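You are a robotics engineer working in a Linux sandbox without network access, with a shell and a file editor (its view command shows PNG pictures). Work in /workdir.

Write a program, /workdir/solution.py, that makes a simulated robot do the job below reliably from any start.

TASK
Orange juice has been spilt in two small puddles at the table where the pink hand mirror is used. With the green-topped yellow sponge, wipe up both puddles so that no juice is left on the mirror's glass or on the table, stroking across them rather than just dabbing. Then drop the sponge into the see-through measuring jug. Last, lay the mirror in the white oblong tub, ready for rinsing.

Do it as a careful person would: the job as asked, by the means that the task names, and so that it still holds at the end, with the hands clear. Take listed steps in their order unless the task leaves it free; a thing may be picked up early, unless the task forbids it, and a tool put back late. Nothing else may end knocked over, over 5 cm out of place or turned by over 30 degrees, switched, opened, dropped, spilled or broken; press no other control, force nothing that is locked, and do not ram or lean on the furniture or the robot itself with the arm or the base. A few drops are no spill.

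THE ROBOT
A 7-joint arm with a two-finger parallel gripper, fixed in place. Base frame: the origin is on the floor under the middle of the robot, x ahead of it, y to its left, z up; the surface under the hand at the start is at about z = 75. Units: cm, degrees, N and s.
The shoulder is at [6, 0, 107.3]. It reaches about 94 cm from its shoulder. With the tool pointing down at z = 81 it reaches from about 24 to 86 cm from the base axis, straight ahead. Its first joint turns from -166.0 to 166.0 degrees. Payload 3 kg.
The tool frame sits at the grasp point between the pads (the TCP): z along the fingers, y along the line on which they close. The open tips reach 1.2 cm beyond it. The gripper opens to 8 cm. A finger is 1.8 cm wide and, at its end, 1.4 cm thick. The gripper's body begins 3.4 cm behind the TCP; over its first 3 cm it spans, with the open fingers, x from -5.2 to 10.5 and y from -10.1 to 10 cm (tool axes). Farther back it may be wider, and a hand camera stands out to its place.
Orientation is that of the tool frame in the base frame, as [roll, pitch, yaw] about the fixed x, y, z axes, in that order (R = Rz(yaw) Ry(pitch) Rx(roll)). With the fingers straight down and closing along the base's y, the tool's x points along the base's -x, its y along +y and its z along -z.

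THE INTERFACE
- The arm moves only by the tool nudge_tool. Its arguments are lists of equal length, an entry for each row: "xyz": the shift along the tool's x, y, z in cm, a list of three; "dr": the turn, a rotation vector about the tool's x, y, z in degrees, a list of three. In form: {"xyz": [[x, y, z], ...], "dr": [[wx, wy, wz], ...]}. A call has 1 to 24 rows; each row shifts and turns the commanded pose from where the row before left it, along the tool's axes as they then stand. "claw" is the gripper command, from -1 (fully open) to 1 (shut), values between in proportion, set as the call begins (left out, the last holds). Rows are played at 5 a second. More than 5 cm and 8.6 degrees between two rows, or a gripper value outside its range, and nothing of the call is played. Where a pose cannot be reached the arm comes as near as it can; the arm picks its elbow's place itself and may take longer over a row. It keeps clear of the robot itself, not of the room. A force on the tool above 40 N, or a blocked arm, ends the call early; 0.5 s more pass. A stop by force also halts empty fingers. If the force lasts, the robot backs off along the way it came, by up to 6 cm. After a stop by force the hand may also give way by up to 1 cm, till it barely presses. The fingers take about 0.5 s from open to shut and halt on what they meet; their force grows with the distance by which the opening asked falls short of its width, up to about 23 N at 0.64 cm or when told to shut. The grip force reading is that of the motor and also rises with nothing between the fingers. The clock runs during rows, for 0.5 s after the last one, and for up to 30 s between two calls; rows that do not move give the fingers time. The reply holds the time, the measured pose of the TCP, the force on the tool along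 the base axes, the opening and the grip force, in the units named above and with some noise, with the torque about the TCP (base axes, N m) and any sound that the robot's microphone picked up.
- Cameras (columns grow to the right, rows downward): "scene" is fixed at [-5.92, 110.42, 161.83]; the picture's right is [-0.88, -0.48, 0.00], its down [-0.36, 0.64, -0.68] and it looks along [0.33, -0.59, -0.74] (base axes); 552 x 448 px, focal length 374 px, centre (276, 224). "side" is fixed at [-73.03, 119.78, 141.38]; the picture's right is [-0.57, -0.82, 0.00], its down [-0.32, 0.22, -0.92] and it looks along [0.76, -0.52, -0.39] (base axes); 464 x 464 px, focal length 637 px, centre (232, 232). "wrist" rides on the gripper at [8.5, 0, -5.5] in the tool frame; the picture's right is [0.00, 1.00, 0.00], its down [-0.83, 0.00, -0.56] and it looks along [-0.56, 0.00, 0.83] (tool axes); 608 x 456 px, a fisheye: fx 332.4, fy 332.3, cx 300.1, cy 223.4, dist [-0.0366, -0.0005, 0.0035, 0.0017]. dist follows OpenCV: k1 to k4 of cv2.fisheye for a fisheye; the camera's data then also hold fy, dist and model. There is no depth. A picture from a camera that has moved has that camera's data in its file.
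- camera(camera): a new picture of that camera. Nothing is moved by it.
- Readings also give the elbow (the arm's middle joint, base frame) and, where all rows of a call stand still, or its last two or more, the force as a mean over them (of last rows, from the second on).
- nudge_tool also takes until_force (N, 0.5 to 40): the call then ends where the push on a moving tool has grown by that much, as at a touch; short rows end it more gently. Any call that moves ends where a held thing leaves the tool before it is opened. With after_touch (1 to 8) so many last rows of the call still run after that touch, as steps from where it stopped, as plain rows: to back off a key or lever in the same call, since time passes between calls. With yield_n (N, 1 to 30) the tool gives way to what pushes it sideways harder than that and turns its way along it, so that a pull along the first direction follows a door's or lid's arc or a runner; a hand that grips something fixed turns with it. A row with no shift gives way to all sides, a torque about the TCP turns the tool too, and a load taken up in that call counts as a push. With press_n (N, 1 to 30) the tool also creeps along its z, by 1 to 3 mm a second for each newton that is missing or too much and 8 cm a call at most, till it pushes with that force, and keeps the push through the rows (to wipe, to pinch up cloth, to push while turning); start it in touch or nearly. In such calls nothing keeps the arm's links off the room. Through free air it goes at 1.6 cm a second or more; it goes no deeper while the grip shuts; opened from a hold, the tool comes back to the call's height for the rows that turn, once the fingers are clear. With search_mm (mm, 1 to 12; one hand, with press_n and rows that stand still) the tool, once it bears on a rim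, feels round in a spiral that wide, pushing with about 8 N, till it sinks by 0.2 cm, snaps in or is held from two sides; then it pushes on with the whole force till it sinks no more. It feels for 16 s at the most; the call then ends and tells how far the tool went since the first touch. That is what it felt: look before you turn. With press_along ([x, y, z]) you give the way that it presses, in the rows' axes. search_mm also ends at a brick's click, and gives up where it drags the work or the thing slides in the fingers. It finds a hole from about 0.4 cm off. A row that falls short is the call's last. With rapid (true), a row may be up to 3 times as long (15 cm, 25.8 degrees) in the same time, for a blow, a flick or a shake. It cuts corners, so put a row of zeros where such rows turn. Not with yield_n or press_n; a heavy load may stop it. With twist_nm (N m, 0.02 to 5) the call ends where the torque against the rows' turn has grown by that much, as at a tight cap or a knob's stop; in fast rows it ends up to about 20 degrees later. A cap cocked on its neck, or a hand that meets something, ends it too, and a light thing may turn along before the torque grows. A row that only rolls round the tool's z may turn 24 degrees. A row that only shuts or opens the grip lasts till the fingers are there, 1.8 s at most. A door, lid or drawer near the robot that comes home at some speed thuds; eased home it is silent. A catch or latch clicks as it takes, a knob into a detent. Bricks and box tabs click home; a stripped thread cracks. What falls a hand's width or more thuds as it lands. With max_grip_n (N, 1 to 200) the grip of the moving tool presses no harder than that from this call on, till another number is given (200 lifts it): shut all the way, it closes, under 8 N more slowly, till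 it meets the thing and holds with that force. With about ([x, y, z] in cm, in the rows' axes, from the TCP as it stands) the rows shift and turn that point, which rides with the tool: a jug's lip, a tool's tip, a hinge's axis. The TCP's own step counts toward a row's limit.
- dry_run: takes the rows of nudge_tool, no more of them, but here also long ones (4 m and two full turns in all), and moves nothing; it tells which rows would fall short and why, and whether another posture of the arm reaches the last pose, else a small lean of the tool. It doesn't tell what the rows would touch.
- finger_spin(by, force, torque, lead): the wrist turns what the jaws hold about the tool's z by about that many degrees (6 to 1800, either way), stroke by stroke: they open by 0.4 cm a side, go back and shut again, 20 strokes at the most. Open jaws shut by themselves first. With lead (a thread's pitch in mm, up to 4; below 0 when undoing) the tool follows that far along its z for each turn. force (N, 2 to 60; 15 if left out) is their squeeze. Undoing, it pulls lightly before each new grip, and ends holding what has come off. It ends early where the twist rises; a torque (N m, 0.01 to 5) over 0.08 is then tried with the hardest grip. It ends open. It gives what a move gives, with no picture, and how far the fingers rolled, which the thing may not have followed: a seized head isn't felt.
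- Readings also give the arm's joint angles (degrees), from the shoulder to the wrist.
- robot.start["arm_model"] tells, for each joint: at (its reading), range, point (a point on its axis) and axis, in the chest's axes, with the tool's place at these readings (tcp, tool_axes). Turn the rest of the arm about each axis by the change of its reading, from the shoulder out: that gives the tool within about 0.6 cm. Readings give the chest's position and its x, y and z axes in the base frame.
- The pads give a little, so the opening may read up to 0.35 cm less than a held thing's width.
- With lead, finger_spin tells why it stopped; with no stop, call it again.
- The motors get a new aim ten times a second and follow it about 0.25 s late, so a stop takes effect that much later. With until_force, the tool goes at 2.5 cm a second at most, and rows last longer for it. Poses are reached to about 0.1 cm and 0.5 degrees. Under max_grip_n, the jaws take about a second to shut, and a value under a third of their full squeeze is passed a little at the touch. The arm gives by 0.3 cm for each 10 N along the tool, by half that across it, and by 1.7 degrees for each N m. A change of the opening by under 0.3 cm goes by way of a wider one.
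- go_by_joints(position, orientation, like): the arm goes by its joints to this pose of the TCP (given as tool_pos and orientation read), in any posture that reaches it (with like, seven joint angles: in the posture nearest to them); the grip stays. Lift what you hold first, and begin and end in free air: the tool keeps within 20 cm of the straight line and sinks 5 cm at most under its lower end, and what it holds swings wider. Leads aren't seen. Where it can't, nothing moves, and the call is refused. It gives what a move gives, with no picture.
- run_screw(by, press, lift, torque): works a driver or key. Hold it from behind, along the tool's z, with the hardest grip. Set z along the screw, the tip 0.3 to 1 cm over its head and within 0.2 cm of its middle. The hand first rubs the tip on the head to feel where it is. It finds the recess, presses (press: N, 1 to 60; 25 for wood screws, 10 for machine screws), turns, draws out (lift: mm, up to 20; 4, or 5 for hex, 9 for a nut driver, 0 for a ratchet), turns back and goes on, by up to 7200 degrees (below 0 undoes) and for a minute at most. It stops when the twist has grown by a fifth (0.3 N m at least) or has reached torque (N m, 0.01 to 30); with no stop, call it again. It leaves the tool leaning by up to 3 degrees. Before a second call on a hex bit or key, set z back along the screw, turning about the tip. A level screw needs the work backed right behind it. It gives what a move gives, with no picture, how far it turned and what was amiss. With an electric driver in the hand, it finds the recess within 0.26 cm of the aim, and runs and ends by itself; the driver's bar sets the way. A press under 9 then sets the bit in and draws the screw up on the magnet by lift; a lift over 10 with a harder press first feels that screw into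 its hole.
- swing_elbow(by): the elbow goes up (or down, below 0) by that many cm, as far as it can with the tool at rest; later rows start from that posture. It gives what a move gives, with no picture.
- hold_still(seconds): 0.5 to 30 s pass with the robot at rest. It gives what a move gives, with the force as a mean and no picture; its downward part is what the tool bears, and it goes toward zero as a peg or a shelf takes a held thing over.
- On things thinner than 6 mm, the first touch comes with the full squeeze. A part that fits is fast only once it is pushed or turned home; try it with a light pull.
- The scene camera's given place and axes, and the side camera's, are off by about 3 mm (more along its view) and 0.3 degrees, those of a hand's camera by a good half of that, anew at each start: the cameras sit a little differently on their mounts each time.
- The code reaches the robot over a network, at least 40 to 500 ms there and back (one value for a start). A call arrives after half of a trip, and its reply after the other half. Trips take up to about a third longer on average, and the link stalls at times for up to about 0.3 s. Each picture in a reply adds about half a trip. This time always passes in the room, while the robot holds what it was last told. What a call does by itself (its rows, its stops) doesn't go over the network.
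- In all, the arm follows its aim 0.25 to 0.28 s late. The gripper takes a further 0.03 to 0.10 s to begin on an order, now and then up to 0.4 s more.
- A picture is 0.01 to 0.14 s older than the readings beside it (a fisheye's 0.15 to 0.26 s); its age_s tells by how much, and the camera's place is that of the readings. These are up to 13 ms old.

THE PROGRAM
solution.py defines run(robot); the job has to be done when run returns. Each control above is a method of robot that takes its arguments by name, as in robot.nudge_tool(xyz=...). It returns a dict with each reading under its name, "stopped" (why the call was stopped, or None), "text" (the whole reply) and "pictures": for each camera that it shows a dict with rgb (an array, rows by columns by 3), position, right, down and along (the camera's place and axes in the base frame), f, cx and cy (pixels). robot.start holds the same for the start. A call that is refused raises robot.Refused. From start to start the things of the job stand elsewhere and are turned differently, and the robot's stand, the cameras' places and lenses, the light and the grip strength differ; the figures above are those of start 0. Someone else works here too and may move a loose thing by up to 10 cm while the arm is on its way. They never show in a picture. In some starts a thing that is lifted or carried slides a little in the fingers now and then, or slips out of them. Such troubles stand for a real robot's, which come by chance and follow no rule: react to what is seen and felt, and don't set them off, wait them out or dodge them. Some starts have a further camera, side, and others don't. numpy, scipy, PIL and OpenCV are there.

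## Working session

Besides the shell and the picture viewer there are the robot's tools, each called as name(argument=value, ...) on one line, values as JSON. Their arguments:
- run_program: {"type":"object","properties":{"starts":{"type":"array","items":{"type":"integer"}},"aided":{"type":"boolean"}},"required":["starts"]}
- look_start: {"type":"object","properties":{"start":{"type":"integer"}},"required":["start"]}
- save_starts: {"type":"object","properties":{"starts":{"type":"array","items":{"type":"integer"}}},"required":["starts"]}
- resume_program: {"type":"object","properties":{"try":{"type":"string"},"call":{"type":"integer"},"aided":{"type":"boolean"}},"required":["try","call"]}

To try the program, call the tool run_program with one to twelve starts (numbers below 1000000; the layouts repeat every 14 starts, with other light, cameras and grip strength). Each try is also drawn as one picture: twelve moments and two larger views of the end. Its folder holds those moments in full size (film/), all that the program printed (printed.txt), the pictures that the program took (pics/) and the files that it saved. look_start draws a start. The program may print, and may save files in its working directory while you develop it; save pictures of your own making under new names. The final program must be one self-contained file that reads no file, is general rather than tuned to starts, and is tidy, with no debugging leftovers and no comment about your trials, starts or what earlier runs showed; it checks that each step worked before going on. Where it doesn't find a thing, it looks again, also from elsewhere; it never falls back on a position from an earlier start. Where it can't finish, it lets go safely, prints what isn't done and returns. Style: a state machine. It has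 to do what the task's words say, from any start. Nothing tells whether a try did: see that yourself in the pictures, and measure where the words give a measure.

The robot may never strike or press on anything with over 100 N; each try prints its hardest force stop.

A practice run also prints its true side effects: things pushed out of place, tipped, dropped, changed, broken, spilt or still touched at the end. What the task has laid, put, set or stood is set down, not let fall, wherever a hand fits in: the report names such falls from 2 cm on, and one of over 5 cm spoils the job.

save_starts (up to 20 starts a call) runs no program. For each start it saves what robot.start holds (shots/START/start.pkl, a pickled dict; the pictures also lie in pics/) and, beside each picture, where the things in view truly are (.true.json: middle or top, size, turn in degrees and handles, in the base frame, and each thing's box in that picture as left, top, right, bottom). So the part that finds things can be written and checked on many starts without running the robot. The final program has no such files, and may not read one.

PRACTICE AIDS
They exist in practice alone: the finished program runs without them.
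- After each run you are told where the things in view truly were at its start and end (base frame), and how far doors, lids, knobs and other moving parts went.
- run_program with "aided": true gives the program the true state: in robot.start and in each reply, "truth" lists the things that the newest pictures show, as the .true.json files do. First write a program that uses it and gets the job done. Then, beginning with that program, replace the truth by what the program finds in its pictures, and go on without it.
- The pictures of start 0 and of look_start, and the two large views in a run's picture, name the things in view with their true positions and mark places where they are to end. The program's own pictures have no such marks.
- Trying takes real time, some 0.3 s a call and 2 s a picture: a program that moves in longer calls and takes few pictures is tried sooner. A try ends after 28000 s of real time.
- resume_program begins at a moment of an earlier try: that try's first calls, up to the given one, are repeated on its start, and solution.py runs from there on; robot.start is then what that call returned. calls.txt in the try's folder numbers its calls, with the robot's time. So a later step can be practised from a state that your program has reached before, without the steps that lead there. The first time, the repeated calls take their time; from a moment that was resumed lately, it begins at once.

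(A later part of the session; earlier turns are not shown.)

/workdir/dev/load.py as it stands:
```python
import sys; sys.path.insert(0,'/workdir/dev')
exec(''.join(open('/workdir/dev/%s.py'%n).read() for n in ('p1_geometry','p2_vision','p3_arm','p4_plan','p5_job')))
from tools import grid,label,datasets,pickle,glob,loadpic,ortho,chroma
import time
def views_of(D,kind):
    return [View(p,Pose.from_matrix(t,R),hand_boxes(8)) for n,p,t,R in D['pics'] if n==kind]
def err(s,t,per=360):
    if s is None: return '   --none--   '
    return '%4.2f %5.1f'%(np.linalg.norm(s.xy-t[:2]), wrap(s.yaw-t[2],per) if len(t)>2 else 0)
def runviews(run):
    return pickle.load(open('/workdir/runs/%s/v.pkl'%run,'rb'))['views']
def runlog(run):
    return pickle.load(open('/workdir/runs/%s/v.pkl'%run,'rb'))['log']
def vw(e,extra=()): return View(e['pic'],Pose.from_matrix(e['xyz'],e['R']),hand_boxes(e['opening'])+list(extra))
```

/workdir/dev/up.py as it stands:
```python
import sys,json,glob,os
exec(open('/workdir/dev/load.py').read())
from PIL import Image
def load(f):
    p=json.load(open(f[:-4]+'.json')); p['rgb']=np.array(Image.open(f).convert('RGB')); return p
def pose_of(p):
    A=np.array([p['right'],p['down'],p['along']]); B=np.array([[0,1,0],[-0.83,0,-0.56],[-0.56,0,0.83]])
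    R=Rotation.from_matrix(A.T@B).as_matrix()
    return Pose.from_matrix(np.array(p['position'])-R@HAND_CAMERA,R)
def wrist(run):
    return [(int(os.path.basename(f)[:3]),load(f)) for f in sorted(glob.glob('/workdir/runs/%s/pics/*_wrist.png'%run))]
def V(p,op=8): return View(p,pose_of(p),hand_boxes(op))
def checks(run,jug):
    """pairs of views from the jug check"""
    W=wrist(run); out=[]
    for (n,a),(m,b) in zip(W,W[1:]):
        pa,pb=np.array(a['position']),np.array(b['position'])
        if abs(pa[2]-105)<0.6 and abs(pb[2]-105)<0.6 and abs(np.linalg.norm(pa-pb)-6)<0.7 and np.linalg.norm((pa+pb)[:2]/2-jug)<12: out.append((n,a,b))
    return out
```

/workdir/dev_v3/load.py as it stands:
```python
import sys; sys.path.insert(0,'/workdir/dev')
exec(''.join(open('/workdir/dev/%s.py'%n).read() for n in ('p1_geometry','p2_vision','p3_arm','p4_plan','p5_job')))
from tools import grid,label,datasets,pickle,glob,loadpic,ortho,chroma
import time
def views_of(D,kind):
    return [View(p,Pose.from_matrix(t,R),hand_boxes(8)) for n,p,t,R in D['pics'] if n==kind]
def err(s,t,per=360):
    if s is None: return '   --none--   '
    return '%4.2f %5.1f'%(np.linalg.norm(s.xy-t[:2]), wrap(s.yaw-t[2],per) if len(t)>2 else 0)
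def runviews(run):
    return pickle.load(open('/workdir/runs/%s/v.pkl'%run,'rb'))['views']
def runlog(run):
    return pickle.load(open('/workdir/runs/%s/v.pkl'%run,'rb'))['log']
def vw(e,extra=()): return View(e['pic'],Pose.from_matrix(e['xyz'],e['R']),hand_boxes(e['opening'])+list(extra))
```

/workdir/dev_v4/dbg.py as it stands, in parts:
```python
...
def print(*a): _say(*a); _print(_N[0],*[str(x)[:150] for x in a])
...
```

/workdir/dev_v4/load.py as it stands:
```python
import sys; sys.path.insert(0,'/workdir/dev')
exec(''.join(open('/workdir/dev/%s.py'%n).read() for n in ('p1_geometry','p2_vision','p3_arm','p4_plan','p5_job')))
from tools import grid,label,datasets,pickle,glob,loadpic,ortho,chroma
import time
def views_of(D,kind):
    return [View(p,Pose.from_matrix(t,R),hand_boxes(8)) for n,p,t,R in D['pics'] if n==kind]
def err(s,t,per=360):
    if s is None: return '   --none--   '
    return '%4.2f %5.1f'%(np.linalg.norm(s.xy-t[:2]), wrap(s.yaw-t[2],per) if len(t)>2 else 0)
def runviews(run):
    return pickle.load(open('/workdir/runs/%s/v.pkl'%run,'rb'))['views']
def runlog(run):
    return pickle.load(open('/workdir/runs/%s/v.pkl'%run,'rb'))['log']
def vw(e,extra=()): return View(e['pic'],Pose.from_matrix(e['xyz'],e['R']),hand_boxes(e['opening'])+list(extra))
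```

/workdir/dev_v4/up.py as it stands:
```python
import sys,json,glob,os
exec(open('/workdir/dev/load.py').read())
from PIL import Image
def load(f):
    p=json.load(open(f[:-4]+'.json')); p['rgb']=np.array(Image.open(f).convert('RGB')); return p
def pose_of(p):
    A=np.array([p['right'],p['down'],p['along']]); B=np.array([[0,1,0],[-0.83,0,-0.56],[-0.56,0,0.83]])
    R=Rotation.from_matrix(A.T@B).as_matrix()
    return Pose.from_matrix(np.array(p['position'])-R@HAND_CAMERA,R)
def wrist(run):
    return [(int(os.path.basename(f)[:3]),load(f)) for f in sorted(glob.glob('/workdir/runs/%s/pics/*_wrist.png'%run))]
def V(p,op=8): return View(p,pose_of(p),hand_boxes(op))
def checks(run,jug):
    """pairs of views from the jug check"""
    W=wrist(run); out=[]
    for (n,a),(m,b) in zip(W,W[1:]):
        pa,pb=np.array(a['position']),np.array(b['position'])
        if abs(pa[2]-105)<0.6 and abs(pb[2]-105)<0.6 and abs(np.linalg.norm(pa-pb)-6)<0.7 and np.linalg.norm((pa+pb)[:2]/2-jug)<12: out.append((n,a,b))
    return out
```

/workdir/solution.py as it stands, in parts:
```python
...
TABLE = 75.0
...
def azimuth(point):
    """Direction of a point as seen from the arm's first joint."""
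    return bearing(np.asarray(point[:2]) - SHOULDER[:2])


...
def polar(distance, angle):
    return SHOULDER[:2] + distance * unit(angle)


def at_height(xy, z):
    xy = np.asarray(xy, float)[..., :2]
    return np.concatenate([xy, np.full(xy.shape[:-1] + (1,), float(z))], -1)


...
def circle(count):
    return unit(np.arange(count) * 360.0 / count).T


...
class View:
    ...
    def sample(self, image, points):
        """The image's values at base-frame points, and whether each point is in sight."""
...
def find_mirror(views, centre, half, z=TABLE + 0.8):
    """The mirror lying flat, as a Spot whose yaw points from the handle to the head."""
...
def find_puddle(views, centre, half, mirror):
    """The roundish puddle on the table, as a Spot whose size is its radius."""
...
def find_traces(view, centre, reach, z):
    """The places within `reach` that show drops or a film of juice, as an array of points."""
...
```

View /workdir/tmp/a.png

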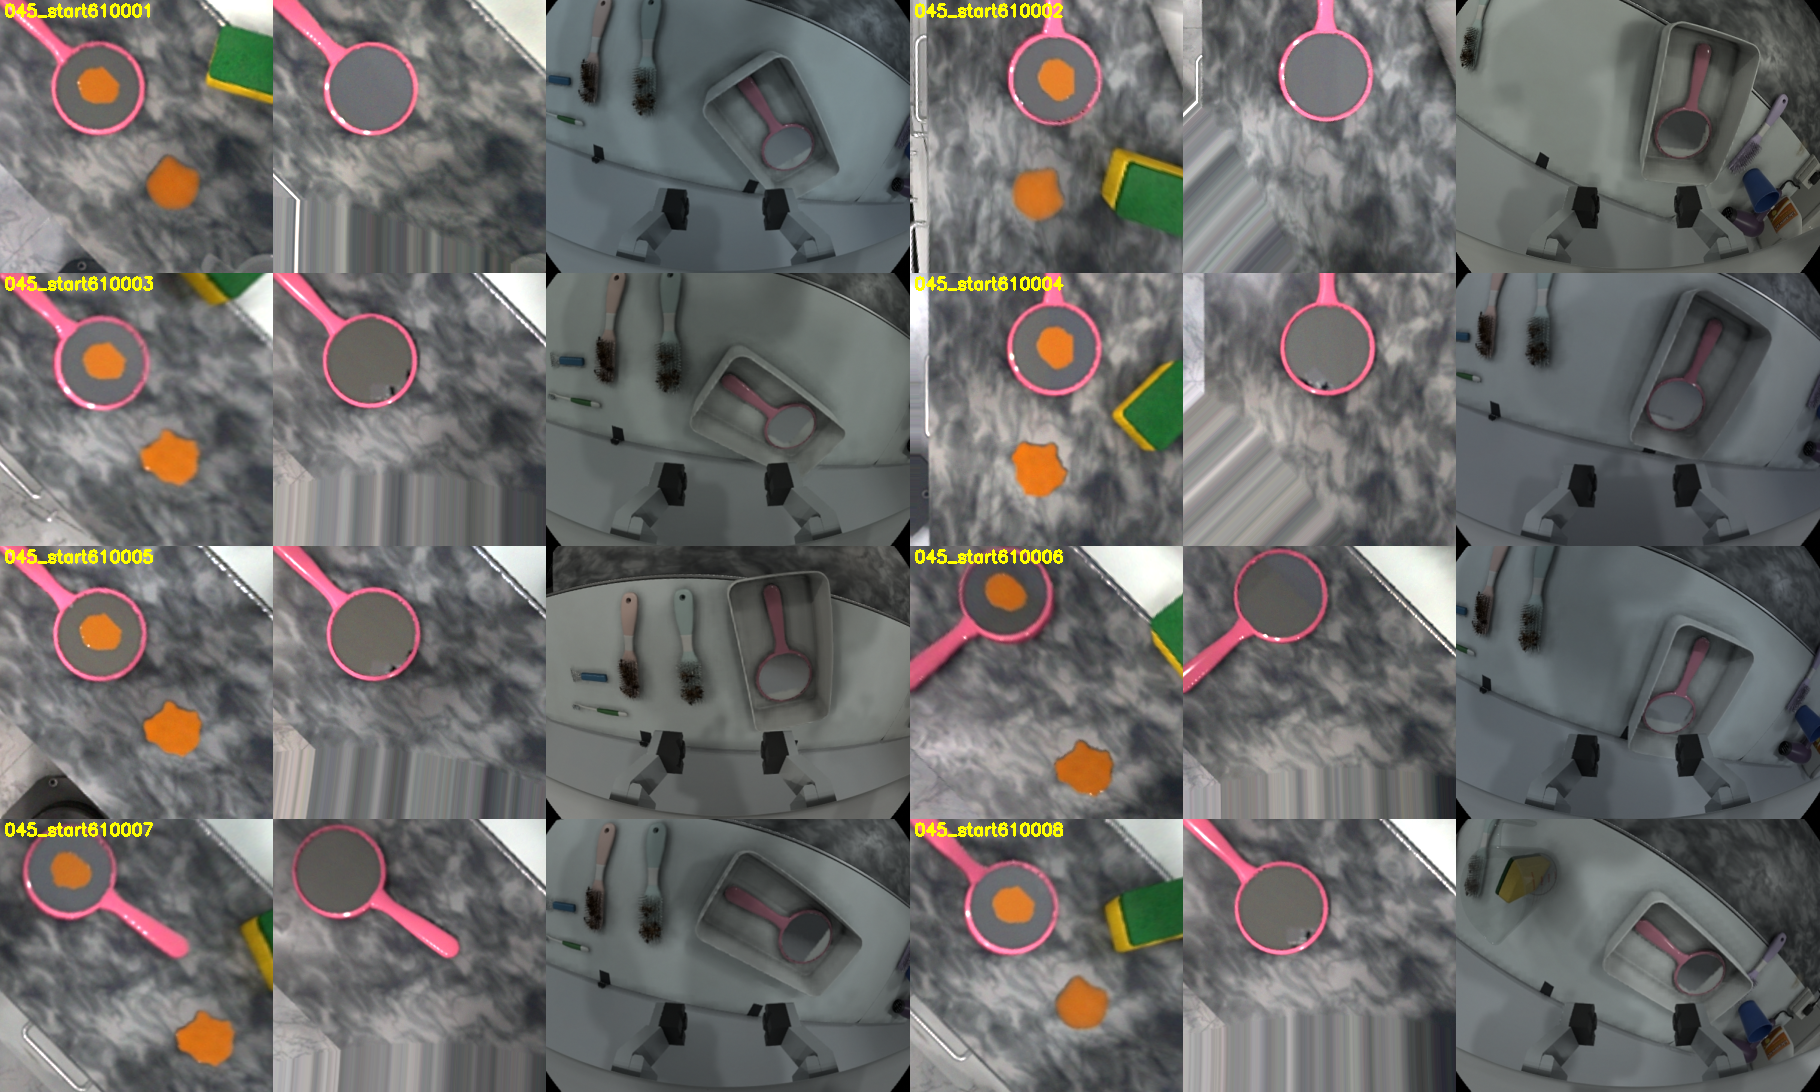

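View /workdir/tmp/b.png

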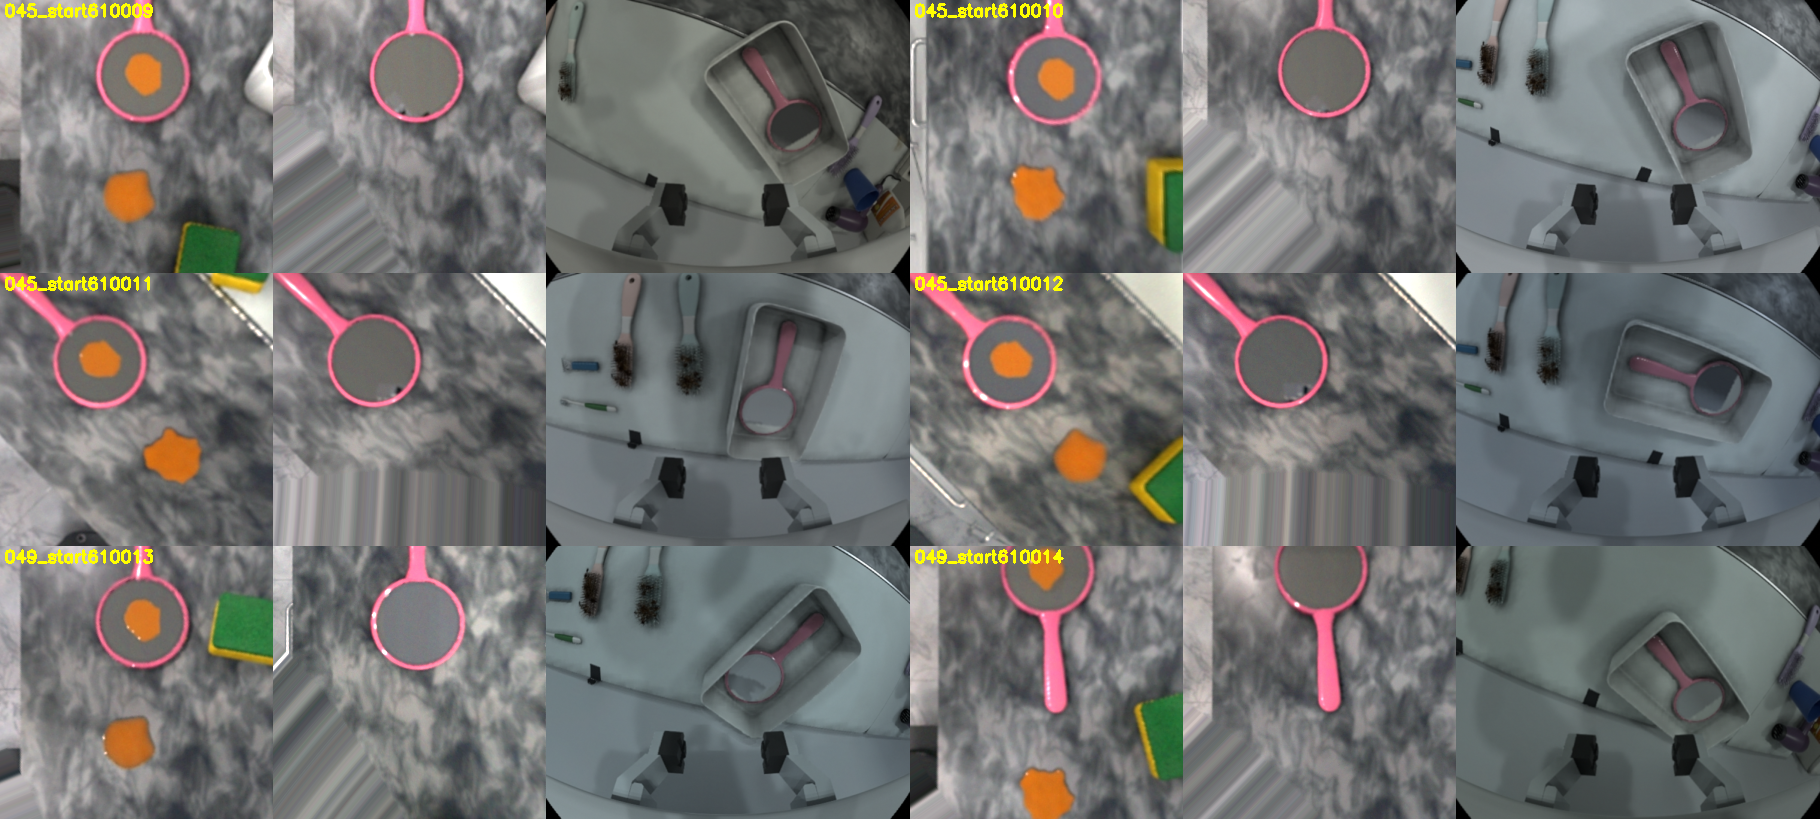

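```bash
cd /workdir; cat > tmp/v2.py <<'E'
exec(open('/workdir/dev/up.py').read())
for run in [r for r in sorted(os.listdir('/workdir/runs')) if r[:3] in ('045','049')]:
    W=[p for n,p in wrist(run)[1:]]; sv=[V(p) for p in W[:14] if abs(p['position'][2]-119)<1]
    mid=polar(55,azimuth(np.mean([v.position for v in sv],0))); m=find_mirror(sv,mid,55); pd=find_puddle(sv,mid,60,m)
    low=[p for p in W if abs(p['position'][2]-100)<0.7]
    v=[v for v in map(V,low) if v.sample(v.log_grey,at_height(pd.xy+6*circle(24),TABLE))[1].all() and np.linalg.norm(v.position[:2]-pd.xy)<16][-1]
    a=lambda v:len(find_traces(v,pd.xy,7,TABLE))*0.0064
    print(run[4:],'%.0f -> %.2f cm2'%(max(a(s) for s in sv),a(v)),end='; ')
E
python3 tmp/v2.py; echo; for r in runs/045_* runs/049_*; do cmp solution.py $r/solution.py; done; grep -niE "trial|truth|debug|pickle|open\(|start [0-9]" solution.py; wc -l solution.py
```

```text
start610001 44 -> 0.00 cm2; start610002 41 -> 0.00 cm2; start610003 46 -> 0.00 cm2; start610004 51 -> 0.00 cm2; start610005 45 -> 0.00 cm2; start610006 47 -> 0.00 cm2; start610007 46 -> 0.00 cm2; start610008 41 -> 0.00 cm2; start610009 43 -> 0.00 cm2; start610010 44 -> 0.00 cm2; start610011 48 -> 0.00 cm2; start610012 46 -> 0.00 cm2; start610013 43 -> 0.00 cm2; start610014 45 -> 0.00 cm2; 
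1520 solution.py
```

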